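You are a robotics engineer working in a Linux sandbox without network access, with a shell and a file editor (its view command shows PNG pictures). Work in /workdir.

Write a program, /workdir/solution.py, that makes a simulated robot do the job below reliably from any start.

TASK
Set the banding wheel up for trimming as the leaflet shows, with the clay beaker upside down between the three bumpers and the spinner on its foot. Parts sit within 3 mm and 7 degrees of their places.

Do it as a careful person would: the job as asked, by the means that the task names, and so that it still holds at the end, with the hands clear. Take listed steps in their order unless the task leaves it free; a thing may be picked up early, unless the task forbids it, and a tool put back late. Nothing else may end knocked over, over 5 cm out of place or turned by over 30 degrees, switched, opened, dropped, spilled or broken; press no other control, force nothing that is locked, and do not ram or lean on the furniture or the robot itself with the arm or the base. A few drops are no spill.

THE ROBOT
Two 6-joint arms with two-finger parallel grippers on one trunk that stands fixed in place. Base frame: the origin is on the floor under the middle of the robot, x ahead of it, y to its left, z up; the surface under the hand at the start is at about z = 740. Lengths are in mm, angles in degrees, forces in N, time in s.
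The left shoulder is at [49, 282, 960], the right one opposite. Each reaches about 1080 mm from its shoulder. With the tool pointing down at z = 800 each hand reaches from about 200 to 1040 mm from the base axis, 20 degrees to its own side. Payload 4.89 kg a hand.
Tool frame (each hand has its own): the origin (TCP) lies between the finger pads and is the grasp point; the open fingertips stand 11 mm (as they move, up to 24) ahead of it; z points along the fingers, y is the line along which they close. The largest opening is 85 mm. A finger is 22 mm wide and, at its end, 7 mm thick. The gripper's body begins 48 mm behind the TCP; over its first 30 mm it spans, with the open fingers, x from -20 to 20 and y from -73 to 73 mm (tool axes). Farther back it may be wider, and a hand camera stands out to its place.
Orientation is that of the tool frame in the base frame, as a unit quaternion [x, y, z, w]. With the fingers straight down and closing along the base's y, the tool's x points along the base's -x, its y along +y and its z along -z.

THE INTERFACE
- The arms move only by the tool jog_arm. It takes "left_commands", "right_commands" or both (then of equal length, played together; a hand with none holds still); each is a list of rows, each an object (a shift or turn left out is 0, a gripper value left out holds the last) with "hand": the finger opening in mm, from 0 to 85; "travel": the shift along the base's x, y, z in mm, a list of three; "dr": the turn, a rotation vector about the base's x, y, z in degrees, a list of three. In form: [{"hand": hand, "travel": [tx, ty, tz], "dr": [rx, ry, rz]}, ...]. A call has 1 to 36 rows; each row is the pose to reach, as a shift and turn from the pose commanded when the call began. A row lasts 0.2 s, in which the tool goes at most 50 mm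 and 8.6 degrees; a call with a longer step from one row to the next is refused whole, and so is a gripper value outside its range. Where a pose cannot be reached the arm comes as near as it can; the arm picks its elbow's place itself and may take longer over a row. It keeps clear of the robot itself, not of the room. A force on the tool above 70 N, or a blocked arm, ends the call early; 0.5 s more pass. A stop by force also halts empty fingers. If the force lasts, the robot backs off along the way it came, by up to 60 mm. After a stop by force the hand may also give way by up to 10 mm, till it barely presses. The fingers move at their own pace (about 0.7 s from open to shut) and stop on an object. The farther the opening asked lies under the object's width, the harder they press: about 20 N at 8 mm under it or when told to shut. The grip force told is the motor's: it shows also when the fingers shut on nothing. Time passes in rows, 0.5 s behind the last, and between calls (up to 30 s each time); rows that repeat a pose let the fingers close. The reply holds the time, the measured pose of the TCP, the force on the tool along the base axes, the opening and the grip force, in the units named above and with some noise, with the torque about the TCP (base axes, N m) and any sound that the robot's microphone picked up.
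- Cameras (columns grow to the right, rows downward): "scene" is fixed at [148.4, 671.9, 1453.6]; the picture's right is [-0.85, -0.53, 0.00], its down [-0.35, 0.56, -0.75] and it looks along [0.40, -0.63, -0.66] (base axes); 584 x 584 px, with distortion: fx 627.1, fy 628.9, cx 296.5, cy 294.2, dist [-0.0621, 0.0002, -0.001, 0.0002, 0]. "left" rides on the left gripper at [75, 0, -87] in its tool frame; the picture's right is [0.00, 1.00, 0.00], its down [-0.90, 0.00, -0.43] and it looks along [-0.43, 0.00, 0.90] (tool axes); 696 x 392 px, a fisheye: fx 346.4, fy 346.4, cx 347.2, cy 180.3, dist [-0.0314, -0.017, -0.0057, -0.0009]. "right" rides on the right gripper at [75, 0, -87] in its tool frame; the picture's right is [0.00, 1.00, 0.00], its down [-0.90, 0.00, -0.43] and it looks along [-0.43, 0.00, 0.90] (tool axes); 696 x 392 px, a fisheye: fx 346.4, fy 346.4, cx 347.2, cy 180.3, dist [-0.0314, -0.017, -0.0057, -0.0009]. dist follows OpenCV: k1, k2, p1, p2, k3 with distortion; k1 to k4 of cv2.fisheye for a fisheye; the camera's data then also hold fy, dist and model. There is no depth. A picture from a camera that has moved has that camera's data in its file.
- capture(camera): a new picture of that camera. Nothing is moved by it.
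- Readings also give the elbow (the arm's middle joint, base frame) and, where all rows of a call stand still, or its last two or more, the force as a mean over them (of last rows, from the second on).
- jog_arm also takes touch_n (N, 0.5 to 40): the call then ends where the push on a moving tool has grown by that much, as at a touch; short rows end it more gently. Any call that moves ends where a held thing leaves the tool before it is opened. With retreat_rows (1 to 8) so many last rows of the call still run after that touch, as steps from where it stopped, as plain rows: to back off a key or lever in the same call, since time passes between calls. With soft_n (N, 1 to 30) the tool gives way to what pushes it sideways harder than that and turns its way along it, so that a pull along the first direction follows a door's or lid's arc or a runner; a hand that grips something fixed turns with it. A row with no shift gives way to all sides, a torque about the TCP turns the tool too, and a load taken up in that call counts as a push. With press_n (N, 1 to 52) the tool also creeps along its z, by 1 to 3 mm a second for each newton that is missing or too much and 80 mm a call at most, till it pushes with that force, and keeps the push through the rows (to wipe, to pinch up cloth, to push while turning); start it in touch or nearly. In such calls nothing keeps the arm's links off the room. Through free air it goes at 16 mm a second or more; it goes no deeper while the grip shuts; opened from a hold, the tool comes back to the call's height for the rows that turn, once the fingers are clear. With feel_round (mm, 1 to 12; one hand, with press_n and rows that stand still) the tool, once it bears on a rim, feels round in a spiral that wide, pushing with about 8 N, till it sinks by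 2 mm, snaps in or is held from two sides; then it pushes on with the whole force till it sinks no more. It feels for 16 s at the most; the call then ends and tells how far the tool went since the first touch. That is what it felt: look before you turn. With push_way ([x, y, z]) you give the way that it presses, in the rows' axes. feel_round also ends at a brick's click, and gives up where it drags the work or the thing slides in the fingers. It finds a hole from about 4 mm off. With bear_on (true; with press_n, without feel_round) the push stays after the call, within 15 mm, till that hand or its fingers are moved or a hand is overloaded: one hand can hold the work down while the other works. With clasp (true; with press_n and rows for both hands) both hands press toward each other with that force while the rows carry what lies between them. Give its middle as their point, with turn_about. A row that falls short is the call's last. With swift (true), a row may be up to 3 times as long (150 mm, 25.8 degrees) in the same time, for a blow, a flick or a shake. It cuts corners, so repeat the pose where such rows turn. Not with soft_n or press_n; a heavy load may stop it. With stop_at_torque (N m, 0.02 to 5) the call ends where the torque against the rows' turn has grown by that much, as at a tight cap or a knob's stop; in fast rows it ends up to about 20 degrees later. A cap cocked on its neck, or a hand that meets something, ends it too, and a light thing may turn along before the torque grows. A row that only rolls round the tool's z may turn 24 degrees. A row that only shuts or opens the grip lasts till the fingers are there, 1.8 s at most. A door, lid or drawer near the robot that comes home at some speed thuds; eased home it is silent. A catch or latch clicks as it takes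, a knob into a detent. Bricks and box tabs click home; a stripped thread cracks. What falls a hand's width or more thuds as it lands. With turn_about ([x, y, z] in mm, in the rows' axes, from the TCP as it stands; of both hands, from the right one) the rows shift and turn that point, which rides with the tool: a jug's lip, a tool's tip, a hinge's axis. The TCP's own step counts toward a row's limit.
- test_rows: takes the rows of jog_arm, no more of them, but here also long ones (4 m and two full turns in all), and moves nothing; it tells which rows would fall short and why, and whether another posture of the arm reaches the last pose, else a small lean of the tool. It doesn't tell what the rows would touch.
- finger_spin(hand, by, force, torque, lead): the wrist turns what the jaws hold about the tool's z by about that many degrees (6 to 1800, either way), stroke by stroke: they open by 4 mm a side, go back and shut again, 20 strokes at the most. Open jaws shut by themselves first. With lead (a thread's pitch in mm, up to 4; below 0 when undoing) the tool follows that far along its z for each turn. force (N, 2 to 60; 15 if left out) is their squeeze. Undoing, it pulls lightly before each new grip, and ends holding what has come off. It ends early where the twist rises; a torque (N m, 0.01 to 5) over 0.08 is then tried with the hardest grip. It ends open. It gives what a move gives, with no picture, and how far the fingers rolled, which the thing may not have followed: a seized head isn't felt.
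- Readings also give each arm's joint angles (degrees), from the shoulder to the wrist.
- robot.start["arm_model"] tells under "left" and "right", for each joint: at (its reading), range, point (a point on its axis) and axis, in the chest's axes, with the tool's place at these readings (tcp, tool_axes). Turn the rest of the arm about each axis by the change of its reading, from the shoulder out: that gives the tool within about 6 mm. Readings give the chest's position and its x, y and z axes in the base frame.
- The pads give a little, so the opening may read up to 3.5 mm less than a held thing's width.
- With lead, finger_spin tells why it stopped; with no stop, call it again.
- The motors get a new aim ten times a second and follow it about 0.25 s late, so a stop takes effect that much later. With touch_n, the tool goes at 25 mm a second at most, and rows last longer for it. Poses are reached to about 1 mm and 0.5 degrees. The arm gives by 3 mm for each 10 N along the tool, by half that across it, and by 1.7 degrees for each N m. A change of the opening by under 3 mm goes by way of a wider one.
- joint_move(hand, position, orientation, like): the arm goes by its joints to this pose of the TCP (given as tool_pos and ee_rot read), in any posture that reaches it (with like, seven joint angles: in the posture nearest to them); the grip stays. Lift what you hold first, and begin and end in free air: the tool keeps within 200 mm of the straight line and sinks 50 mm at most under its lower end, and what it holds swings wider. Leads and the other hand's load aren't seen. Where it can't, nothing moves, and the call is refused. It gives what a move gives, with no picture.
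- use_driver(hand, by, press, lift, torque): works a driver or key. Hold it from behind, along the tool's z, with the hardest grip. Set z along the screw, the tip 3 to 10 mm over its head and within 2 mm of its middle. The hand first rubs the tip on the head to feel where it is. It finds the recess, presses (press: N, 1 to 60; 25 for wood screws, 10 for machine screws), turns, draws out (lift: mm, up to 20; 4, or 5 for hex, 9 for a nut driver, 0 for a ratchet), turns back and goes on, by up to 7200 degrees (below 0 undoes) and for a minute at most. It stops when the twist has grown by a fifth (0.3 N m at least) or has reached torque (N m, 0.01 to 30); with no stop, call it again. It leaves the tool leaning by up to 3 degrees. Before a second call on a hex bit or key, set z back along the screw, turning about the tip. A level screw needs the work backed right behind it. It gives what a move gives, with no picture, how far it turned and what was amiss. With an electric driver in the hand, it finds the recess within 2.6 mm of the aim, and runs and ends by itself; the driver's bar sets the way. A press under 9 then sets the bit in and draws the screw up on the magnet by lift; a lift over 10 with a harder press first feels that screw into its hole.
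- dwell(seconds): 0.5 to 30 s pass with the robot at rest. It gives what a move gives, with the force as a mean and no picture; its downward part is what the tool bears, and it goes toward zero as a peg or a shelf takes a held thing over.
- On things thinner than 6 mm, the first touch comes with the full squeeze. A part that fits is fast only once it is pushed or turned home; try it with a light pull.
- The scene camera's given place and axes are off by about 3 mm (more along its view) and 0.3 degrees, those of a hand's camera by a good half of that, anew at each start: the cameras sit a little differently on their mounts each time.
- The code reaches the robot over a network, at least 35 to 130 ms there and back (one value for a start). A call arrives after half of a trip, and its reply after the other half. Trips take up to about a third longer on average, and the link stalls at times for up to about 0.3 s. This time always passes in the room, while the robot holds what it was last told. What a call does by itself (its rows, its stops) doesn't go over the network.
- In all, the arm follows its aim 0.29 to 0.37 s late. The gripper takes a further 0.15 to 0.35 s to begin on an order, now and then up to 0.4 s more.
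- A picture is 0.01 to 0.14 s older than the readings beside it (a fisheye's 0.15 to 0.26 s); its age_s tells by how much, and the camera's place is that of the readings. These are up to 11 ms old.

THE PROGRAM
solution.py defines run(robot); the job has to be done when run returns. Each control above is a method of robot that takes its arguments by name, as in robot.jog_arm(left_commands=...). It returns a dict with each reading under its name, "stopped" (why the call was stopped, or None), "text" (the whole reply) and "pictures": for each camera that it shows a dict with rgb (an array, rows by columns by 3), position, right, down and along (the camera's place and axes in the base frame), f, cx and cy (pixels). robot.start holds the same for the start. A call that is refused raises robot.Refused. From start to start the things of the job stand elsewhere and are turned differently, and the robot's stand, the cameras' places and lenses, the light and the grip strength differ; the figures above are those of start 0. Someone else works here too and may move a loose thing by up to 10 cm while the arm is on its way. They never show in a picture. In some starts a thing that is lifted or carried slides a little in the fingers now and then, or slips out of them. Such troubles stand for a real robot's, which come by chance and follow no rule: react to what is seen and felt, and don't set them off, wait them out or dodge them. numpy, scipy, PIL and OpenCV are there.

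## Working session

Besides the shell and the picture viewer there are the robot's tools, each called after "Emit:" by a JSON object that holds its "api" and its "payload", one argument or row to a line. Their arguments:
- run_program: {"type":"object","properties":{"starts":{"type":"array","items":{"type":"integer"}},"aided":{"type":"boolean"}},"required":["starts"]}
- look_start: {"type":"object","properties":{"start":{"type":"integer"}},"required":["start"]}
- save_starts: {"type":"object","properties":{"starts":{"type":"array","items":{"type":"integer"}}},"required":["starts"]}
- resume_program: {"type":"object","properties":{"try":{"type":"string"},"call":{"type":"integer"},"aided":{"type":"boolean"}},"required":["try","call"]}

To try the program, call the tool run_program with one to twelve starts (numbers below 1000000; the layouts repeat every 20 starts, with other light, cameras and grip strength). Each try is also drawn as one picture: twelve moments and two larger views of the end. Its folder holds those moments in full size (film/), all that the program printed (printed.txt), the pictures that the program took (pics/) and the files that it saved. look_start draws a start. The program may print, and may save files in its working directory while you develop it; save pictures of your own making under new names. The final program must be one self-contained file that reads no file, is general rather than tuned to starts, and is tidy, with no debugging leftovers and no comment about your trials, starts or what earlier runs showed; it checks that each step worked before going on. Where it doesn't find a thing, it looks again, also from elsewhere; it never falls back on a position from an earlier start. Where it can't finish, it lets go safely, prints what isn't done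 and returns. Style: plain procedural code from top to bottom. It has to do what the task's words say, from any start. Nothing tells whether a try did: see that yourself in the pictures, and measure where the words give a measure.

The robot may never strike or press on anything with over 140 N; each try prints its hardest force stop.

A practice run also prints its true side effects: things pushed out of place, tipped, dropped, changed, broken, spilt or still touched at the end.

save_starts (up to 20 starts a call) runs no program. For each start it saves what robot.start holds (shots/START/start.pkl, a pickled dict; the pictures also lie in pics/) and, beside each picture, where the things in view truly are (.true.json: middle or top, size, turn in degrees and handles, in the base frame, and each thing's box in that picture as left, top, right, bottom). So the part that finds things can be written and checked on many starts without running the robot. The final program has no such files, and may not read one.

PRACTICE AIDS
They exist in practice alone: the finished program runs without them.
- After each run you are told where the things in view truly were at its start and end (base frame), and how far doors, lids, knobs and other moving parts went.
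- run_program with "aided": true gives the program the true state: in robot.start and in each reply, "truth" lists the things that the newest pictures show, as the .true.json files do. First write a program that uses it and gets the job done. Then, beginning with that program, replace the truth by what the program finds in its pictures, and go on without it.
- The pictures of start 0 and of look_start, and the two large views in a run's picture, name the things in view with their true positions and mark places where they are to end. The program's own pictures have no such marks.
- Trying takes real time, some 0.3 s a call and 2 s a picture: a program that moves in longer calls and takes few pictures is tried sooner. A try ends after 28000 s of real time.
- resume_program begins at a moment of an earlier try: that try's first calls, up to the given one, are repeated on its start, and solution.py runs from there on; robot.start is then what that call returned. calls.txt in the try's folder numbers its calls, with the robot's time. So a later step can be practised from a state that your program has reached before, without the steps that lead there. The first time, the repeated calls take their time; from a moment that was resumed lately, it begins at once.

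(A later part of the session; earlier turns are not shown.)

View /tmp/a.png

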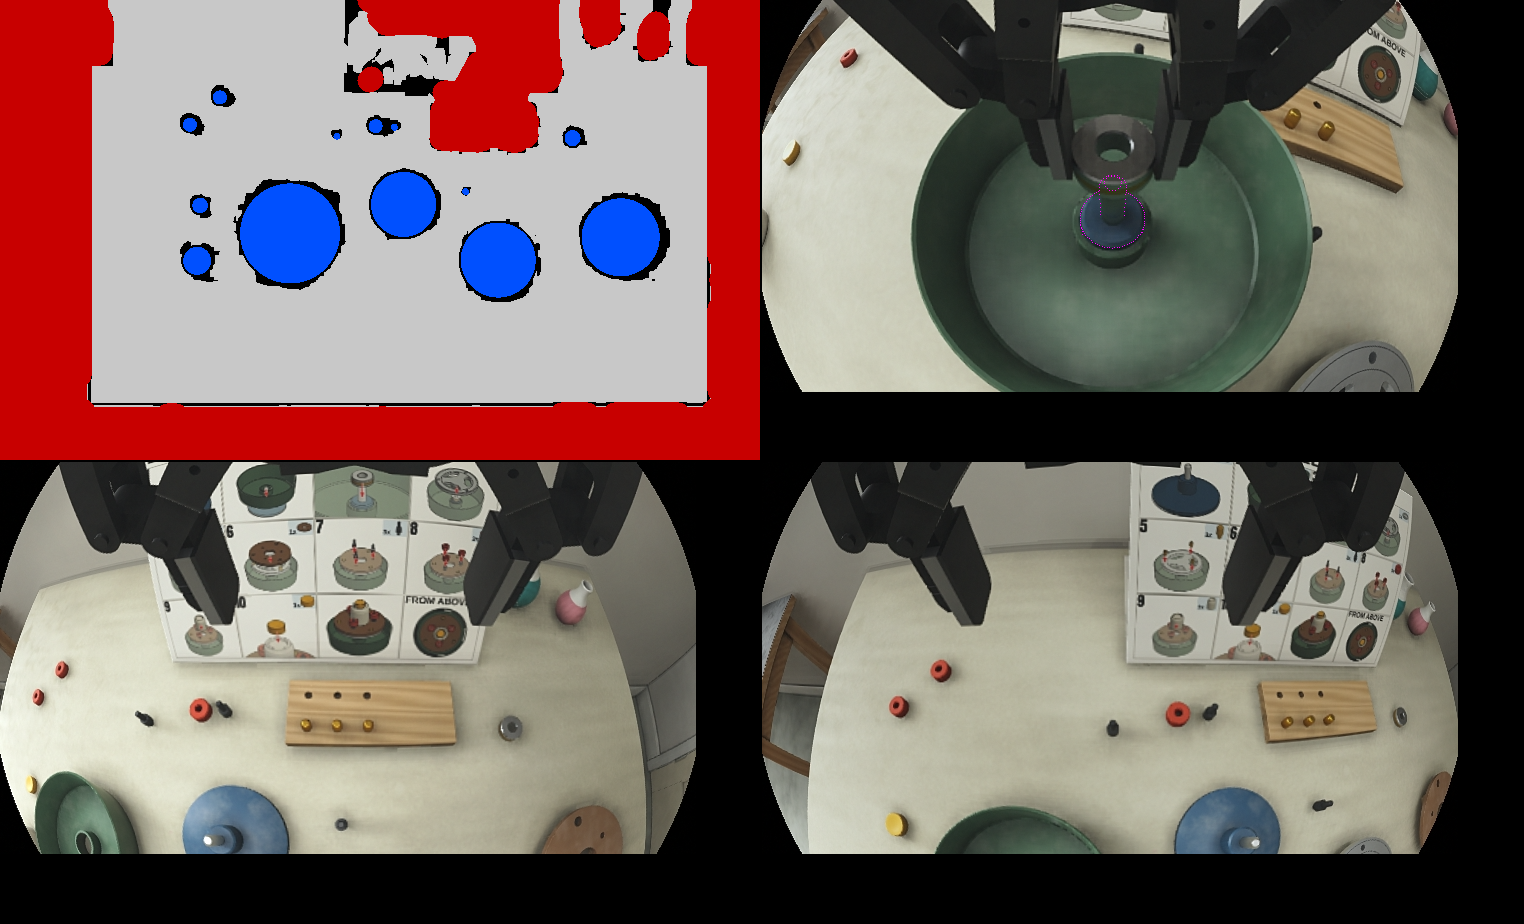

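```bash
cd /workdir && wc -l src/*.py dev/*.py && cat src/a_models.py src/b_vision.py
```

```text
  150 src/a_models.py
  268 src/b_vision.py
  227 src/c_finding.py
  191 src/d_motion.py
  139 src/e_looking.py
  335 src/f_handling.py
    6 dev/build.py
   93 dev/bundle.py
   24 dev/cal.py
   35 dev/col.py
   54 dev/data.py
   22 dev/find.py
   52 dev/fing.py
   53 dev/geo.py
   50 dev/lib.py
   17 dev/mont.py
   13 dev/show.py
    7 dev/t.py
   65 dev/tail.py
    9 dev/zoom.py
 1810 total
"""Set the banding wheel up for trimming, in the order of the leaflet.

Lengths are in mm and angles in degrees.  The pose of a part or of a tool is a
4 x 4 matrix; a part's origin is the middle of its foot and its z is its axis.
"""
import cv2
import numpy as np
from scipy import ndimage
from scipy.spatial.transform import Rotation

# ---------------------------------------------------------------- the parts

# Outlines (radius, height) of the turned parts, from the foot outward and up.
PROFILE = {
    "stand": [(0, 0), (65, 0), (65, 10), (63.7, 11), (17, 14), (17, 48.2), (15, 50),
              (6, 50), (6, 80), (3.7, 83.2), (0, 83.2)],
    "pan": [(17.8, 0), (88, 0), (92.8, 2), (100, 56.6), (97, 56.6), (89, 6), (86, 3),
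            (21.5, 3), (21.5, 23), (20.5, 24), (17.8, 24), (17.8, 0)],
    "bearing": [(7, 0), (16, 0), (16, 11.3), (15.3, 12), (7, 12), (7, 0)],
    "head": [(0, 0), (20, 0), (20, 22), (75, 22), (75, 32), (0, 32)],
    "pin": [(0, 0), (3, 0), (4, 1.5), (4, 9), (6, 9), (6, 22.3), (4.2, 25), (0, 25)],
    "bat": [(20.7, 0), (78, 0), (78, 10), (20.7, 10), (20.7, 0)],
    "post": [(0, 0), (3, 0), (4, 1.5), (4, 9), (7, 9), (7, 23), (4, 23), (4, 41), (2.8, 43), (0, 43)],
    "bumper": [(5, 0), (13, 0), (14, 1.4), (14, 14.6), (13, 16), (6, 16), (5, 15.4), (5, 0)],
    "beaker": [(0, 0), (28, 0), (28, 51), (26.5, 58.4), (22.5, 66), (18, 66), (18, 62), (0, 62)],
    "spinner": [(0, 0), (15.5, 0), (15.5, 13), (14.7, 14), (0, 14)],
    "board": [(0, 0), (25, 0), (25, 15), (0, 15)],
}
# Corners of the outline that show as a sharp line also where they are no silhouette.
CREASES = {"stand": [4, 5, 9], "bearing": [4], "head": [4], "bat": [2, 3], "beaker": [5]}
PIN_CIRCLE = 63.0
POST_CIRCLE = 43.0
# Holes in the top face: (circle they lie on, angle of the first of three, radius).
HOLES = {"head": [(PIN_CIRCLE, 0, 4.2)], "bat": [(PIN_CIRCLE, 0, 6.8), (POST_CIRCLE, 60, 4.45)]}
# Arcs of the head's three windows: (radius, half of the angle that they span).
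WINDOWS = {"head": [(27, 27), (50, 36)]}
THIRDS = (0, 120, 240)
# Rings (radius, height) on which a part shows its own colour.
BODY = {"stand": [(35, 13), (55, 11)], "pan": [(40, 3), (70, 3)], "bearing": [(11.5, 12)], "head": [(56, 32)],
        "pin": [(2.5, 13), (2.5, 20)], "bat": [(30, 10), (53, 10)], "post": [(3.5, 16), (1, 28), (1, 38)],
        "bumper": [(10, 15)], "beaker": [(12, 62), (20, 50)], "spinner": [(9, 13)]}
# Colours against the table's, as ranges of log(red / green), log(blue / green) and log(brightness).
COLOUR = {"stand": [(-0.6, -0.14), (0.12, 0.6), (-1.8, 0.0)],
          "pan": [(-0.5, -0.12), (-0.2, 0.06), (-1.8, -0.2)],
          "bearing": [(-0.1, 0.06), (-0.05, 0.2), (-1.4, 0.6)],
          "head": [(-0.14, 0.02), (0.02, 0.22), (-1.0, 0.6)],
          "pin": [(0.08, 0.45), (-1.2, -0.33), (-1.7, 0.2)],
          "bat": [(0.12, 0.4), (-0.3, -0.04), (-1.4, -0.2)],
          "post": [(-0.12, 0.08), (-0.08, 0.25), (-3.0, -0.95)],
          "bumper": [(0.4, 1.4), (-0.3, 0.1), (-1.8, 0.0)],
          "beaker": [(-0.04, 0.04), (-0.04, 0.12), (-0.9, 0.5)],
          "spinner": [(0.03, 0.35), (-1.4, -0.3), (-1.0, 0.3)],
          "wood": [(0.09, 0.35), (-0.4, -0.1), (-1.3, 0.1)],
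          "table": [(-0.03, 0.05), (-0.08, 0.05), (-0.8, 0.6)]}
# Edges of an open finger as its camera sees them, in the tool frame: (from, to, points to use).
FINGER_EDGES = [((9.7, 43, 9.5), (9.7, 49.3, 9.5), 8), ((8.2, 42.03, 9.5), (-7.7, 42.03, 9.5), 14),
                ((-9.7, 42.03, 7.5), (-9.7, 42.03, -25.5), 20), ((9.7, 50.3, 8.5), (9.7, 50.3, 2.5), 6),
                ((9.7, 45.2, 6.5), (9.7, 45.2, -23.5), 14)]

HEIGHT = {name: max(z for _, z in outline) for name, outline in PROFILE.items()}
RADIUS = {name: max(r for r, _ in outline) for name, outline in PROFILE.items()}

TABLE = 740.0
UP = np.array([0.0, 0.0, 1.0])
CELL = 0.25
SECTION = {}


# ---------------------------------------------------------------- geometry

def heading(angle):
    return np.array([np.cos(np.radians(angle)), np.sin(np.radians(angle)), 0.0])


def pose_at(position, turn=(0, 0, 0)):
    """Pose from a position and a rotation vector."""
    pose = np.eye(4)
    pose[:3, :3] = Rotation.from_rotvec(np.array(turn, float), degrees=True).as_matrix()
    pose[:3, 3] = position
    return pose


def upright(xy, z, yaw=0.0):
    return pose_at((xy[0], xy[1], z), (0, 0, yaw))


def shifted(pose, shift):
    return pose_at(shift) @ pose


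def apply(pose, points):
    """Points carried by a pose, or by each of a stack of poses."""
    shift = pose[:3, 3] if pose.ndim == 2 else pose[:, None, :3, 3]
    return np.asarray(points, float) @ np.swapaxes(pose[..., :3, :3], -1, -2) + shift


def inverse(pose):
    return np.linalg.inv(pose)


def yaw_of(pose):
    return np.degrees(np.arctan2(pose[1, 0], pose[0, 0]))


def tilt_of(pose):
    return np.degrees(np.arccos(np.clip(pose[2, 2], -1, 1)))


def wrap(angle, period=360):
    return (angle + period / 2) % period - period / 2


def flat_distance(a, b):
    return float(np.hypot(a[0] - b[0], a[1] - b[1]))


def middle(name, pose):
    return apply(pose, (0, 0, HEIGHT[name] / 2))


def depth_in(name, points):
    """How deep points (in the part's frame) lie in the part; below 0 outside."""
    margin = 20
    if name not in SECTION:
        shape = (int((HEIGHT[name] + 2 * margin) / CELL), int((RADIUS[name] + margin) / CELL))
        solid = np.zeros(shape, np.uint8)
        cv2.fillPoly(solid, [np.round((np.array(PROFILE[name]) + (0, margin)) / CELL).astype(np.int32)], 1)
        SECTION[name] = CELL * (ndimage.distance_transform_edt(solid) - ndimage.distance_transform_edt(1 - solid))
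    table = SECTION[name]
    row = np.clip(np.round((points[..., 2] + margin) / CELL), 0, table.shape[0] - 1).astype(int)
    col = np.clip(np.round(np.hypot(points[..., 0], points[..., 1]) / CELL), 0, table.shape[1] - 1).astype(int)
    return table[row, col]


def fingertip(gap):
    """How far the fingertips stand ahead of the TCP at this opening."""
    return np.sqrt(57.5 ** 2 - (gap / 2 - 5.5) ** 2) - 33


def gripper_blocks(gap):
    """Convex blocks in the tool frame, each as two end faces (z, half width in x, y from, y to)."""
    tip, y = fingertip(gap), gap / 2
    blocks = []
    for faces in ([(tip, 11, y, y + 7.5), (tip - 38, 11, y, y + 14)],
                  [(tip - 35, 14, y + 3, y + 29), (tip - 56, 20, y, y + 31)],
                  [(tip - 46, 20, y + 3, y + 31), (-78, 20, 6, 64)]):
        blocks.append(faces)
        blocks.append([(z, x, -b, -a) for z, x, a, b in faces])
    blocks.append([(-48, 20, -14, 14), (-78, 30, -38, 38)])
    return blocks
# ---------------------------------------------------------------- pictures

def pixels(view, points):
    """Where points given in the camera's frame show in the fisheye picture."""
    off_axis = np.hypot(points[..., 0], points[..., 1]) + 1e-9
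    angle = np.arctan2(off_axis, points[..., 2])
    radius = angle * np.polyval(view["lens"], np.minimum(angle, 1.3) ** 2)
    return view["centre"] + view["focal"] * points[..., :2] * (radius / off_axis)[..., None]


def project(view, points):
    return pixels(view, apply(inverse(view["camera"]), points))


def sample(image, uv):
    """Values of an image at pixel positions of any shape."""
    flat = uv.reshape(-1, 2).astype(np.float32)
    count = len(flat)
    flat = np.pad(flat, ((0, -count % 1024 + 1024), (0, 0))).reshape(-1, 1024, 2)
    values = cv2.remap(image, flat, None, cv2.INTER_LINEAR)
    return values.reshape((-1,) + image.shape[2:])[:count].reshape(uv.shape[:-1] + image.shape[2:])


def make_view(picture, tool, gap, mount, white=None):
    """A picture with its camera's pose and a mask of what the gripper leaves clear.

    Its light is linear and relative to white, the table's colour; without that, it is measured.
    """
    view = {"camera": tool @ mount, "tool": tool,
            "centre": np.array([picture["cx"], picture["cy"]]),
            "focal": np.array([picture["f"], picture["fy"]]),
            "lens": list(picture["dist"])[::-1] + [1.0]}
    rgb = picture["rgb"].astype(np.float32)
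    rows, cols = np.indices(rgb.shape[:2])
    clear = (np.hypot(cols - picture["cx"], rows - picture["cy"]) < 0.985 * picture["f"]).astype(np.uint8)
    clear[:3], clear[-3:] = 0, 0
    for faces in gripper_blocks(gap):
        corners = np.array([(side * x, y, z) for z, x, a, b in faces for side in (-1, 1) for y in (a, b)])
        uv = project(view, apply(tool, (corners[:, None] + corners).reshape(-1, 3) / 2))
        cv2.fillConvexPoly(clear, cv2.convexHull(np.round(uv).astype(np.int32)), 0)
    view["clear"] = cv2.erode(clear, np.ones((5, 5), np.uint8)).astype(np.float32)
    if white is None:
        uv = project(view, table_grid(TABLE)[40:320:3, 130:-130:3])
        colours = sample(rgb, uv)[sample(view["clear"], uv) > 0.99]
        colours = colours[colours.max(1) < max(245, np.percentile(colours.max(1), 20) + 1)]
        balance = np.median(colours / (colours[:, 1:2] + 1), 0)
        white = (balance * np.median(colours[:, 1])).astype(np.float32)
    glare = np.clip((rgb.max(2, keepdims=True) - 242) / 10, 0, 1) * (rgb.min(2, keepdims=True) > 190)
    view["white"], view["glare"] = white, glare[..., 0]
    view["light"] = cv2.GaussianBlur(((rgb + 4) / (white + 4)) ** 2, (0, 0), 0.7)
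    return view


def likeness(light, name):
    """How well (0 to 1) these colours suit the thing."""
    red, green, blue = np.moveaxis(np.log(light + 1e-4) / 2, -1, 0)
    misfit = 0
    tints = (red - green, blue - green, (red + green + blue) / 3)
    for tint, (low, high), slack in zip(tints, COLOUR[name], (0.04, 0.06, 0.2)):
        misfit = misfit + ((tint - np.clip(tint, low, high)) / slack) ** 2
    return np.exp(-misfit)


# ---------------------------------------------------------------- edges of a part

def arc(radius, z, angles, centre=(0, 0)):
    """Points of a level circle with their tangents."""
    cos, sin = np.cos(angles), np.sin(angles)
    return np.stack([centre[0] + radius * cos, centre[1] + radius * sin, np.full_like(cos, z),
                     -sin, cos, np.zeros_like(cos)], -1)


def circle(count):
    return np.linspace(0, 2 * np.pi, count, endpoint=False)


def edge_lines(name, eye, spacing):
    """Points and tangents of the edges that face an eye, all in the part's frame."""
    outline = np.array(PROFILE[name], float)
    steps = np.diff(outline, axis=0)
    normals = steps[:, ::-1] * (1, -1)
    eye_radius, eye_angle = np.hypot(eye[0], eye[1]) + 1e-9, np.arctan2(eye[1], eye[0])
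    lines = []
    for i, (r, z) in enumerate(outline[:-1]):
        before, after, crease = normals[i - 1], normals[i], i in CREASES.get(name, [])
        if r > 0 and (crease or before[0] * after[1] > before[1] * after[0]):
            angles = circle(int(np.clip(6.3 * r / spacing, 16, 120)))
            sight = np.stack([eye_radius * np.cos(angles) - r, np.full_like(angles, eye[2] - z)], -1)
            facing = (sight @ before > 0).astype(int) + (sight @ after > 0)
            lines.append(arc(r, z, eye_angle + angles[(facing == 1) | ((facing == 2) & crease)]))
        cosine = (r - after[1] * (eye[2] - z) / after[0]) / eye_radius if after[0] > 0 else 1
        if abs(cosine) < 1:
            length = np.hypot(*steps[i]) * np.sqrt(1 - cosine ** 2) * eye_radius / np.linalg.norm(eye)
            count = max(1, int(length / spacing))
            along = outline[i] + steps[i] * ((np.arange(count) + 0.5) / count)[:, None]
            for side in (-1, 1):
                out = heading(np.degrees(eye_angle + side * np.arccos(cosine)))
                tangent = (steps[i, 0] * out + steps[i, 1] * UP) / np.hypot(*steps[i])
                lines.append(np.hstack([along[:, :1] * out + along[:, 1:] * UP, np.tile(tangent, (count, 1))]))
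    for third in THIRDS:
        for distance, angle, radius in HOLES.get(name, []):
            lines.append(arc(radius, HEIGHT[name], circle(20), distance * heading(angle + third)))
        for radius, half in WINDOWS.get(name, []):
            lines.append(arc(radius, HEIGHT[name], np.radians(third + 60 + np.linspace(-half, half, 14))))
    return np.vstack(lines)


def unhidden(points, eye, pose, others):
    """Which points (in the frame of the part at pose, as is the eye) none of the other parts hides."""
    sight = (eye - points) / np.linalg.norm(eye - points, axis=1, keepdims=True)
    rays = points[:, None] + sight[:, None] * np.arange(1.0, 110.0, 1.5)[:, None]
    keep = np.ones(len(points), bool)
    for other, other_pose in others:
        keep &= depth_in(other, apply(inverse(other_pose) @ pose, rays)).max(1) < 0.4
    return keep


def finger_lines():
    """Points and tangents of the edges of the wide open fingers, in the tool frame."""
    lines = []
    for start, end, count in FINGER_EDGES:
        for side in ((1, 1, 1), (1, -1, 1)):
            points = np.linspace(start, end, count) * side
            tangent = (points[-1] - points[0]) / np.linalg.norm(points[-1] - points[0])
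            lines.append(np.hstack([points, np.tile(tangent, (count, 1))]))
    return np.vstack(lines)


def visible_edges(view, name, pose, others=()):
    if name == "fingers":
        return finger_lines()
    eye = apply(inverse(pose), view["camera"][:3, 3])
    lines = edge_lines(name, eye, 2 * np.linalg.norm(eye) / view["focal"][0])
    return lines[unhidden(lines[:, :3], eye, pose, [(name, pose), *others])]


def in_picture(view, pose, lines):
    """Pixels and normals of edge points, for one pose or a stack of them."""
    uv = project(view, apply(pose, lines[:, :3]))
    along = project(view, apply(pose, lines[:, :3] + 0.1 * lines[:, 3:])) - uv
    return uv, along[..., ::-1] * (1, -1) / (np.linalg.norm(along, axis=-1, keepdims=True) + 1e-9)


def contrast(view, uv, normals):
    """The step in light across these pixels: as it is, and measured against the brightness there."""
    a, b = sample(view["light"], uv + 0.8 * normals), sample(view["light"], uv - 0.8 * normals)
    step = np.linalg.norm(a - b, axis=-1)
    return step, step / (2 * ((a + b).mean(-1) / 2 + 0.02) ** 0.75)


def nearest_edges(view, uv, normals, reach):
    """Offsets along the normals to the best edge within reach pixels, and how far to trust each."""
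    offsets = np.arange(-reach - 1, reach + 1.01, 0.5)
    line = uv[:, None] + normals[:, None] * offsets[:, None]
    step, strength = contrast(view, line, normals[:, None])
    peak = (step[:, 1:-1] >= step[:, :-2]) & (step[:, 1:-1] > step[:, 2:])
    merit = peak * (strength / (strength + 0.15) * np.exp(-0.5 * (offsets / reach) ** 2))[:, 1:-1]
    rows, best = np.arange(len(uv)), merit.argmax(1) + 1
    low, top, high = step[rows, best - 1], step[rows, best], step[rows, best + 1]
    offset = offsets[best] + 0.25 * np.clip((high - low) / (2 * top - low - high + 1e-9), -1, 1)
    trust = np.clip((strength[rows, best] - 0.025) / 0.06, 0, 1) * peak.any(1)
    return offset, trust * (sample(view["clear"], line[rows, best]) > 0.99)


def fit_edges(views, name, poses, spread, others=(), reaches=(4, 3, 2, 1.5, 1.5)):
    """Find the numbers x for which the part's edges lie on those of the pictures.

    poses(x, view) gives the poses of the part and of the camera; spread is how far each
    number may be expected to lie from 0.  Returns x and the share of edges that are met.
    """
    spread = np.array(spread, float)
    x = np.zeros(len(spread))
    for reach in reaches:
        slopes, misses, trusts = [], [], []
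        for view in views:
            pose, camera = poses(x, view)
            lines = visible_edges(dict(view, camera=camera), name, pose, others)
            uv, normals = in_picture(dict(view, camera=camera), pose, lines)
            keep = sample(view["clear"], uv) > 0.99
            if keep.sum() < 6:
                continue
            points, uv, normals = lines[keep, :3], uv[keep], normals[keep]
            offset, trust = nearest_edges(view, uv, normals, reach)
            columns = []
            for nudge in 0.01 * np.eye(len(x)):
                pose, camera = poses(x + nudge, view)
                columns.append(((pixels(view, apply(inverse(camera) @ pose, points)) - uv) * normals).sum(1) / 0.01)
            slopes.append(np.stack(columns, 1))
            misses.append(offset)
            trusts.append(trust)
        if not slopes:
            return x, 0.0
        slope, miss, trust = np.vstack(slopes), np.concatenate(misses), np.concatenate(trusts)
        change = np.zeros(len(x))
        for scale in (reach / 2, reach / 3, reach / 3):
            weight = trust / (1 + ((miss - slope @ change) / scale) ** 2)
            change = np.linalg.solve(slope.T @ (slope * weight[:, None]) + np.diag(spread ** -2),
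                                     slope.T @ (weight * miss) - x / spread ** 2)
        x = x + change
    return x, float((trust * (np.abs(miss - slope @ change) < 0.9)).sum() / (len(miss) + 4))


def fit_pose(views, name, pose, spread, others=(), axes=np.eye(3), reaches=(4, 3, 2, 1.5, 1.5)):
    """Refine a pose; spread tells how free it is to shift along and to turn about each axis.

    Returns the pose and how well (0 to 1) edges and colour bear it out.
    """
    free = np.array(spread) > 0
    pivot = middle(name, pose)

    def poses(x, view):
        twist = np.zeros(6)
        twist[free] = x
        return pose_at(pivot + axes @ twist[:3], axes @ twist[3:]) @ shifted(pose, -pivot), view["camera"]

    x, share = fit_edges(views, name, poses, np.array(spread)[free], others, reaches)
    fitted = poses(x, views[0])[0]
    return fitted, share * float(colour_match(views, name, fitted[None], others)[0])


def fit_mount(views, mount):
    """The camera's true pose on the gripper, from where the open fingers show; and the share of edges met."""
    views = [dict(view, clear=np.ones_like(view["clear"])) for view in views]
    spread = np.array([1.4, 1.4, 3, 0.18, 0.18, 0.18]) / np.sqrt(len(views))
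    x, share = fit_edges(views, "fingers", lambda x, view: (np.eye(4), mount @ pose_at(x[:3], x[3:])),
                         spread, reaches=(12, 8, 5, 3, 2, 1.5))
    return mount @ pose_at(x[:3], x[3:]), share


def colour_match(views, name, poses, others=()):
    """For each of a stack of near poses, the share of the part's body that has its colour."""
    body = np.vstack([arc(r, z, circle(12))[:, :3] for r, z in BODY[name]])
    pose = poses[len(poses) // 2]
    total, count = 0, 1.0
    for view in views:
        points = body[unhidden(body, apply(inverse(pose), view["camera"][:3, 3]), pose, others)]
        uv = project(view, apply(poses, points))
        clear = sample(view["clear"], uv)
        total = total + (clear * likeness(sample(view["light"], uv), name)).sum(1)
        count = count + clear.sum(1)
    return total / count


def best_of(views, name, poses, others=()):
    """Of a stack of near poses, the one whose edges and colour stand out most, and by how much."""
    total, count = 0, 8.0
    for view in views:
        lines = visible_edges(view, name, poses[len(poses) // 2], others)
        uv, normals = in_picture(view, poses, lines[::1 + len(lines) // 200])
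        clear = sample(view["clear"], uv)
        strength = contrast(view, uv, normals)[1]
        total = total + (clear * strength / (strength + 0.15)).sum(1)
        count = count + clear.sum(1)
    scores = total / count * colour_match(views, name, poses, others)
    return poses[scores.argmax()], float(scores.max())


def slid(pose, reach, step, axes=np.eye(3)[:2]):
    """A stack of the pose shifted over a square grid."""
    offsets = step * np.arange(-round(reach / step), round(reach / step) + 1)
    poses = np.tile(pose, (len(offsets) ** 2, 1, 1))
    poses[:, :3, 3] += np.stack(np.meshgrid(offsets, offsets), -1).reshape(-1, 2) @ axes
    return poses


def spun(pose, angles):
    """A stack of the pose turned about its own axis."""
    return np.array([pose @ pose_at((0, 0, 0), (0, 0, angle)) for angle in angles])
```

```bash
cd /workdir && cat src/c_finding.py src/d_motion.py
```

```text
# ---------------------------------------------------------------- finding the parts

COUNT = {"stand": 1, "pan": 1, "head": 1, "bat": 1, "beaker": 1, "spinner": 1, "bumper": 3,
         "pin": 3, "post": 3, "bearing": 1}
SLENDER = ("pin", "post")
SQUAT = ("bearing", "bumper", "spinner")
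# The ring (radius, height) by which a part is known from above.
RIM = {"stand": (65, 10), "pan": (99, 56.6), "bearing": (16, 12), "head": (75, 32), "bat": (78, 10),
       "bumper": (14, 15), "beaker": (22.5, 66), "spinner": (15.5, 14)}
LIKELY, FOUND, SURE = 0.3, 0.42, 0.62
HOPELESS = 70
FLOORS = {"pan": 3, "head": 32, "bat": 10}
PEG = 9
BOARD_TOP = TABLE + HEIGHT["board"]
BOARD_AREA = 186 * 76
BAT_REST = TABLE + 18
MAP_CELL = 2.0
MAP_X, MAP_Y = np.arange(180, 1100, MAP_CELL), np.arange(-760, 760, MAP_CELL)


def table_grid(z):
    return np.stack(np.broadcast_arrays(MAP_X[:, None], MAP_Y, float(z)), -1)


def on_map(image, points):
    """Values of a map of the table under these points."""
    row = np.clip(np.round((points[..., 0] - MAP_X[0]) / MAP_CELL), 0, len(MAP_X) - 1).astype(int)
    col = np.clip(np.round((points[..., 1] - MAP_Y[0]) / MAP_CELL), 0, len(MAP_Y) - 1).astype(int)
    return image[row, col]


def laid_flat(view, z):
    """The picture laid on the level plane at z: (window of the map, light, how well it is seen, pixels)."""
    eye = view["camera"][:3, 3]
    reach = 1.2 * (eye[2] - z)
    window = np.ix_(np.abs(MAP_X - eye[0]) < reach, np.abs(MAP_Y - eye[1]) < reach)
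    points = table_grid(z)[window]
    uv = project(view, points)
    steepness = (eye[2] - z) / np.linalg.norm(points - eye, axis=-1)
    weight = (sample(view["clear"], uv) > 0.99) * np.clip((steepness - 0.64) / 0.16, 0, 1)
    return window, sample(view["light"], uv), weight.astype(np.float32), uv


def edge_field(light):
    """Strength (0 to 1) and doubled direction of the edges in a picture, as complex numbers."""
    tone = light ** 0.3
    field = ((cv2.Sobel(tone, cv2.CV_32F, 1, 0) + 1j * cv2.Sobel(tone, cv2.CV_32F, 0, 1)) ** 2).sum(-1)
    return field / (np.abs(field) + 0.12)


def ring_kernel(inner, outer):
    """A soft ring on the map that sums to 1, and the doubled direction from its middle."""
    cells = np.arange(-int(outer / MAP_CELL) - 1, int(outer / MAP_CELL) + 2)
    offset = cells + 1j * cells[:, None]
    radius = MAP_CELL * np.abs(offset)
    ring = np.clip(1 - np.abs(radius - np.clip(radius, inner, outer)) / MAP_CELL, 0, 1)
    return ring / ring.sum(), np.exp(2j * np.angle(offset))


def spread_over(image, kernel):
    return cv2.filter2D(image.astype(np.float32), -1, kernel.astype(np.float32), borderType=cv2.BORDER_CONSTANT)


def hint_map(views, name, z):
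    """How much each place looks like the part in all pictures, with its rim or its body at height z."""
    colour, shape, weights = np.zeros((3, len(MAP_X), len(MAP_Y)), np.float32)
    for view in views:
        window, light, weight, _ = laid_flat(view, z)
        like = likeness(light, name) * weight
        if name in SLENDER:
            core, around = ring_kernel(0, 3)[0], ring_kernel(14, 18)[0]
            shape[window] += weight - spread_over(like, around)
            weights[window] += spread_over(weight, core)
        else:
            radius = RIM[name][0]
            core, (rim, direction) = ring_kernel(0.6 * radius, 0.8 * radius)[0], ring_kernel(radius, radius)
            field = edge_field(light) * weight
            shape[window] += spread_over(field.real, rim * direction.real) + spread_over(field.imag, rim * direction.imag)
            weights[window] += spread_over(weight, rim)
        colour[window] += spread_over(like, core)
    weights += 0.2
    return colour / weights * (0.1 + shape / weights)


def near(mask, distance):
    """The cells of the map within this distance of the marked ones."""
    return MAP_CELL * ndimage.distance_transform_edt(~mask) <= distance if mask.any() else mask


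def disc(centre, radius):
    return np.hypot(MAP_X[:, None] - centre[0], MAP_Y - centre[1]) < radius


def wide_parts(mask, radius):
    """What is left of a map where a disc of this radius fits in."""
    return near(~near(~mask, radius), radius)


def map_table(views, large):
    """Maps of the bare table, of the parts board and of tall things, given the large parts."""
    bare, wood, covered = np.zeros((3, len(MAP_X), len(MAP_Y)), bool)
    for view in views:
        window, light, weight, uv = laid_flat(view, TABLE)
        plain = (likeness(light, "table") + sample(view["glare"], uv) > 0.5) & (np.abs(edge_field(light)) < 0.3)
        bare[window] |= ndimage.binary_opening(plain & (weight > 0), np.ones((7, 7)))
        window, light, weight, _ = laid_flat(view, BOARD_TOP)
        wood[window] |= (likeness(light, "wood") > 0.5) & (weight > 0)
    for part in large:
        covered |= disc(part["pose"][:3, 3], RADIUS[part["name"]] + 4)
    # White paper looks like the table, but is cut off from it by its border.
    labels, _ = ndimage.label(wide_parts(bare, 11))
    floor = bare & near(labels == 1 + np.bincount(labels.ravel())[1:].argmax(), 8)
    labels, _ = ndimage.label(wide_parts(ndimage.binary_fill_holes(near(wood & ~bare & ~covered, 3)), 22))
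    areas = np.bincount(labels.ravel()) * MAP_CELL ** 2
    board = near((np.abs(areas - BOARD_AREA) < 0.4 * BOARD_AREA)[labels], 3)
    tall = wide_parts(~floor & ~near(board, 14) & ~near(covered, 26), 24)
    return {"bare": floor & ~covered, "board": board, "tall": tall}


def resting_poses(name, level, upset):
    """The ways in which a part may rest on a surface, with its middle over the origin."""
    if not upset:
        return [upright((0, 0), level)]
    tilts = {"bearing": (25, 50), "pin": (90, 180)}.get(name, (90,))
    poses = []
    for tilt in tilts:
        for angle in np.arange(0, 360 if tilt < 180 else 1, 22.5):
            pose = pose_at((0, 0, 0), tilt * heading(angle))
            poses.append(shifted(pose, (0, 0, level - lowest(name, pose)) - middle(name, pose) * (1, 1, 0)))
    return poses


def lowest(name, pose):
    """Height of a part's lowest point."""
    outline = np.array(PROFILE[name])
    return pose[2, 3] + (outline[:, 1] * pose[2, 2] - outline[:, 0] * np.hypot(pose[0, 2], pose[1, 2])).min()


def board_round(name, pose):
    """The piece of the parts board that hides the peg of a part standing in it."""
    sunk = name in SLENDER and tilt_of(pose) < 10 and abs(pose[2, 3] + PEG - BOARD_TOP) < 2
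    return [("board", upright(pose[:3, 3], TABLE))] if sunk else []


def settle(views, name, pose, reach, others=()):
    """Fit a part that rests near this pose."""
    others = [*others, *board_round(name, pose)]
    pose = best_of(views, name, slid(pose, reach, max(1.0, reach / 8)), others)[0]
    if name in HOLES:
        pose = best_of(views, name, spun(pose, np.arange(-60, 60, 1.5)), others)[0]
    lean = 0 if tilt_of(pose) < 1 or abs(tilt_of(pose) - 90) < 1 or tilt_of(pose) > 179 else 8
    spin = 8 if name in HOLES or 1 < tilt_of(pose) < 179 else 0
    return fit_pose(views, name, pose, (3, 3, lean / 8, lean, lean, spin), others)


def shows(view, name, place):
    """The share of a part's outline that would be in clear view if it stood here."""
    points = arc(RADIUS[name], 0, circle(16))[:, :3] + place
    ahead = apply(inverse(view["camera"]), points)[:, 2] > 0
    return float((sample(view["clear"], project(view, points)) * ahead).mean())


def locate(views, name, place, levels, others=()):
    """The pose in which the part best explains the pictures near this place, and how well it does."""
    views = [view for view in views if shows(view, name, place) > 0.4]
    views = sorted(views, key=lambda view: np.linalg.norm(view["camera"][:3, 3] - place))[:4]
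    best, best_score, handicap = None, 0.0, 0.0
    for upset in (False, True) if name in SLENDER + SQUAT else (False,):
        tried = []
        for level in levels if views else []:
            sunk = PEG if name in SLENDER and level == BOARD_TOP and not upset else 0
            for pose in resting_poses(name, level - sunk, upset):
                pose = shifted(pose, place * (1, 1, 0))
                tried.append(best_of(views, name, slid(pose, 8, 2), [*others, *board_round(name, pose)]))
        for pose, _ in sorted(tried, key=lambda entry: -entry[1])[:3]:
            pose, score = settle(views, name, pose, 2, others)
            if score - handicap > best_score:
                best, best_score = pose, score - handicap
        handicap = 0.05
    return best, best_score


def usual_levels(name):
    if name == "bat":
        return [BAT_REST, TABLE]
    return [TABLE, BOARD_TOP] if name in SLENDER + SQUAT else [TABLE]


def find_parts(views, name, wanted, levels, allowed, others=()):
    """Up to so many poses of this kind of part in the allowed area of the map, the surest first."""
    rises = (7, 18) if name in SLENDER else (RIM[name][1],)
    heights = sorted({level + rise for level in levels for rise in rises})
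    maps = np.array([hint_map(views, name, z) for z in heights])
    hints = maps.max(0) * allowed
    found = []
    for _ in range(wanted + 4):
        row, col = np.unravel_index(hints.argmax(), hints.shape)
        if hints[row, col] < 0.01 or sum(score > SURE for _, score in found) >= wanted:
            break
        place = np.array([MAP_X[row], MAP_Y[col], heights[maps[:, row, col].argmax()]])
        hints[disc(place, max(14, RADIUS[name]))] = 0
        pose, score = locate(views, name, place, levels, others)
        if score > LIKELY and on_map(allowed, middle(name, pose)):
            found = sorted([*found, (pose, score)], key=lambda entry: -entry[1])
            found = [entry for i, entry in enumerate(found) if all(
                flat_distance(middle(name, entry[0]), middle(name, better)) > 15 for better, _ in found[:i])]
    return found


def free_of(parts):
    """The area of the map on which none of these parts stands."""
    area = np.ones((len(MAP_X), len(MAP_Y)), bool)
    for part in parts:
        area &= ~disc(middle(part["name"], part["pose"]), RADIUS[part["name"]] + 5)
    return area


def take_stock(views):
    """All parts that these pictures show, and the maps of the table."""
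    parts, maps, allowed = [], None, True
    for name, wanted in COUNT.items():
        if maps is None and name in SQUAT + SLENDER:
            maps = map_table(views, parts)
            allowed = ~near(maps["tall"], 6) & near(~maps["bare"], 4)
        for pose, score in find_parts(views, name, wanted, usual_levels(name), allowed & free_of(parts))[:wanted]:
            parts.append({"name": name, "pose": pose, "score": score})
    return parts, maps
# ---------------------------------------------------------------- moving and looking

SHOULDER = {"left": np.array([49.0, 282.0, 960.0]), "right": np.array([49.0, -282.0, 960.0])}
SIDE = {"left": 1, "right": -1}
DOWN = pose_at((0, 0, 0), (0, 180, 0))
WIDE_OPEN = 85
LOOKOUT = TABLE + 310


def tool_at(position, yaw=0.0, pitch=0.0):
    """A tool pose; with a pitch the fingers lean toward the yaw's heading, away from the camera."""
    return pose_at(position, (0, 0, yaw)) @ pose_at((0, 0, 0), (0, -pitch, 0)) @ DOWN


def tool_of(job, hand):
    pose = pose_at(job["state"][hand + "_tool_pos"])
    pose[:3, :3] = Rotation.from_quat(job["state"][hand + "_ee_rot"]).as_matrix()
    return pose


def gap_of(job, hand):
    return job["state"][hand + "_finger_gap"]


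def bearing_of(hand, point):
    """The direction in which a point lies from the shoulder."""
    return np.degrees(np.arctan2(point[1] - SHOULDER[hand][1], point[0] - SHOULDER[hand][0]))


def roll_of(hand, tool):
    """How far the wrist is rolled from its middle in this pose."""
    wrist = apply(tool, (0, 0, -242))
    return wrap(np.degrees(np.arctan2(-tool[0, 1], tool[1, 1])) - bearing_of(hand, wrist))


def between(hand, start, goal, step):
    """Poses from one to another in steps that a row allows, rolling the wrist the way that it can go."""
    yaws = [roll_of(hand, pose) + bearing_of(hand, apply(pose, (0, 0, -242))) for pose in (start, goal)]
    first, last = [Rotation.from_euler("z", -yaw, degrees=True) * Rotation.from_matrix(pose[:3, :3])
                   for yaw, pose in zip(yaws, (start, goal))]
    lean, shift = (last * first.inv()).as_rotvec(degrees=True), goal[:3, 3] - start[:3, 3]
    count = int(max(np.linalg.norm(shift) / step, np.hypot(np.linalg.norm(lean), yaws[1] - yaws[0]) / 7.5)) + 1
    return [pose_at(start[:3, 3] + t * shift, (0, 0, yaws[0] + t * (yaws[1] - yaws[0]))) @
            pose_at((0, 0, 0), t * lean) @ pose_at((0, 0, 0), first.as_rotvec(degrees=True))
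            for t in np.arange(1, count + 1) / count]


def rows_to(start, poses):
    return [{"travel": (pose[:3, 3] - start[:3, 3]).tolist(),
             "dr": Rotation.from_matrix(pose[:3, :3] @ start[:3, :3].T).as_rotvec(degrees=True).tolist()}
            for pose in poses]


def move(job, hand, goals, opening=None, step=42, rest=2, touch=None):
    """Take the tool through these poses.  With touch (N) it stops at a push; returns whether it did."""
    path = [tool_of(job, hand)]
    for goal in goals:
        path += between(hand, path[-1], goal, step)
    path = path[1:]
    while path:
        count = len(path) if len(path) <= 22 else 18
        poses, path = path[:count], path[count:]
        rows = rows_to(tool_of(job, hand), poses + poses[-1:] * (2 if path else rest))
        if opening is not None:
            rows = [dict(row, hand=opening) for row in rows]
        options = {"touch_n": touch} if touch else {}
        job["state"] = job["robot"].jog_arm(**{hand + "_commands": rows}, **options)
        check_hold(job, hand)
        if job["state"]["stopped"] and touch:
            return True
        if job["state"]["stopped"] or np.linalg.norm((tool_of(job, hand) - poses[-1])[:3, 3]) > 7:
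            raise RuntimeError(f"the {hand} hand did not get where it was sent: {job['state']['stopped']}")
    return False


def check_hold(job, hand):
    hold = job["hold"]
    if hold and hold["hand"] == hand and gap_of(job, hand) < hold["gap"] - 3:
        part = hold["part"]
        part["pose"], part["score"], job["hold"] = tool_of(job, hand) @ hold["pose"], 0.0, None
        raise RuntimeError(f"the {part['name']} slipped out of the fingers")


def set_fingers(job, hand, opening):
    job["state"] = job["robot"].jog_arm(**{hand + "_commands": [{"hand": opening}] * 3})


def in_reach(job, hand, goal):
    start = tool_of(job, hand)
    reply = job["robot"].test_rows(**{hand + "_commands": rows_to(start, between(hand, start, goal, 400))})
    return "fall short" not in reply["text"]


def snapshot(job, hand):
    return job["robot"].capture(camera=hand)["pictures"][hand], tool_of(job, hand), gap_of(job, hand)


def look(job, hand):
    return make_view(*snapshot(job, hand), job["mount"][hand], job["white"][hand])


# ---------------------------------------------------------------- keeping clear of things

def gripper_points(opening):
    """Points on the gripper, its wrist and its camera, in the tool frame."""
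    points = []
    for first, last in gripper_blocks(opening) + [[(-62, 32, -28, 28), (-120, 32, -28, 28)]]:
        for z, x, a, b in np.linspace(first, last, 5):
            points += [(px, py, z) for px in np.linspace(-x, x, 4) for py in np.linspace(a, b, 2 + int(abs(b - a) / 12))]
    points = np.array(points)
    points[-5 * 4 * 6:, 0] += 70
    return np.vstack([points] + [arc(45, z, circle(16))[:, :3] for z in (-85, -130, -180)])


def wrist_points(hand, tool):
    """Points on the underside of the arm's wrist."""
    wrist = apply(tool, (0, 0, -242))
    across = heading(bearing_of(hand, wrist) + 90)
    inward = np.cross(across, tool[:3, 2])
    joint = wrist + 100 * inward / np.linalg.norm(inward)
    return np.vstack([arc(50, centre[2] - 55, circle(12), centre)[:, :3] for centre in (wrist, joint, joint - 127 * across)])


def room_from_tall(job, points):
    """Tall things are known by their foot; the leaflet leans back from it."""
    return on_map(job["maps"]["from tall"], points) + 0.25 * (points[:, 2] - TABLE) + 100 * (points[:, 2] > TABLE + 300)


def clearance(job, hand, tool, opening, parts):
    """How much room (20 at most) the hand has as it comes down to this pose among these parts."""
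    points = np.vstack([apply(tool, gripper_points(opening)), wrist_points(hand, tool)])
    room = min(20, room_from_tall(job, points).min(), 10 * (points[:, 2].min() - TABLE))
    low = points[points[:, 2] < BOARD_TOP + 0.5]
    if len(low):
        room = min(room, on_map(job["maps"]["from board"], low).min())
    points = np.vstack([points + lift * UP for lift in (0, 20, 40, 60)])
    for part in parts:
        close = points[np.linalg.norm(points - middle(part["name"], part["pose"]), axis=1) < RADIUS[part["name"]] + 50]
        if len(close):
            room = min(room, -depth_in(part["name"], apply(inverse(part["pose"]), close)).max())
    return room


def awkwardness(job, hand, tool, opening, parts):
    """The cost of a tool pose: little room, a far rolled or leaning wrist, a long reach."""
    roll, reach = abs(roll_of(hand, tool)), flat_distance(apply(tool, (0, 0, -242)), SHOULDER[hand])
    if roll > 160 or not 230 < reach < 935:
        return np.inf
    room = clearance(job, hand, tool, opening, parts)
    lean = 180 - tilt_of(tool)
    return max(0, 15 - room) + 4 * max(0, 3 - room) + 0.03 * roll + 0.4 * lean + 0.1 * max(0, reach - 840)


def travel(job, hand, goal, opening=None):
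    """Go to a pose over the top of everything on the way, with the other hand out of the way."""
    if job["hand"] != hand:
        park(job)
        job["hand"] = hand
    start, hold = tool_of(job, hand), job["hold"]
    body = gripper_points(WIDE_OPEN if opening == WIDE_OPEN else gap_of(job, hand))
    if hold:
        name = hold["part"]["name"]
        body = np.vstack([body] + [apply(hold["pose"], arc(r, z, circle(16))[:, :3]) for r, z in PROFILE[name]])
    routes = []
    for back in (0, 60, 120):
        corners = [shifted(pose, (-back * (pose[0, 3] > 600), 0, 0)) for pose in (start, goal)]
        poses = [start] + between(hand, start, corners[0], 15) + between(hand, *corners, 15) + between(hand, corners[1], goal, 15)
        swept = np.array([apply(pose, body) - pose[2, 3] * UP for pose in poses]).reshape(-1, 3)
        height = BOARD_TOP + 30 - swept[:, 2].min()
        for part in job["parts"]:
            centre = middle(part["name"], part["pose"])
            over = np.hypot(*(swept - centre).T[:2]) < RADIUS[part["name"]] + 35
            if over.any() and not (hold and part is hold["part"]):
                height = max(height, 2 * centre[2] - lowest(part["name"], part["pose"]) + 14 - swept[over, 2].min())
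        height = max(height, min(start[2, 3], goal[2, 3]))
        routes.append((min(10, room_from_tall(job, swept + height * UP).min()) - 0.02 * back, height, corners, back))
    _, height, corners, back = max(routes, key=lambda route: route[0])
    poses = [start, *corners, goal] if back else [start, goal]
    goals = [shifted(pose, max(0, height - pose[2, 3]) * UP) for pose in poses]
    if opening is not None and start[2, 3] < height - 20:
        move(job, hand, goals[:1], rest=0)
        goals = goals[1:]
    move(job, hand, goals + [goal], opening, step=32 if hold else 45)


def park(job):
    """Bring the hand that worked last up and out to its own side."""
    hand = job["hand"]
    if hand:
        travel(job, hand, tool_at((430, 520 * SIDE[hand], LOOKOUT)), None if job["hold"] else WIDE_OPEN)
        job["hand"] = None
```

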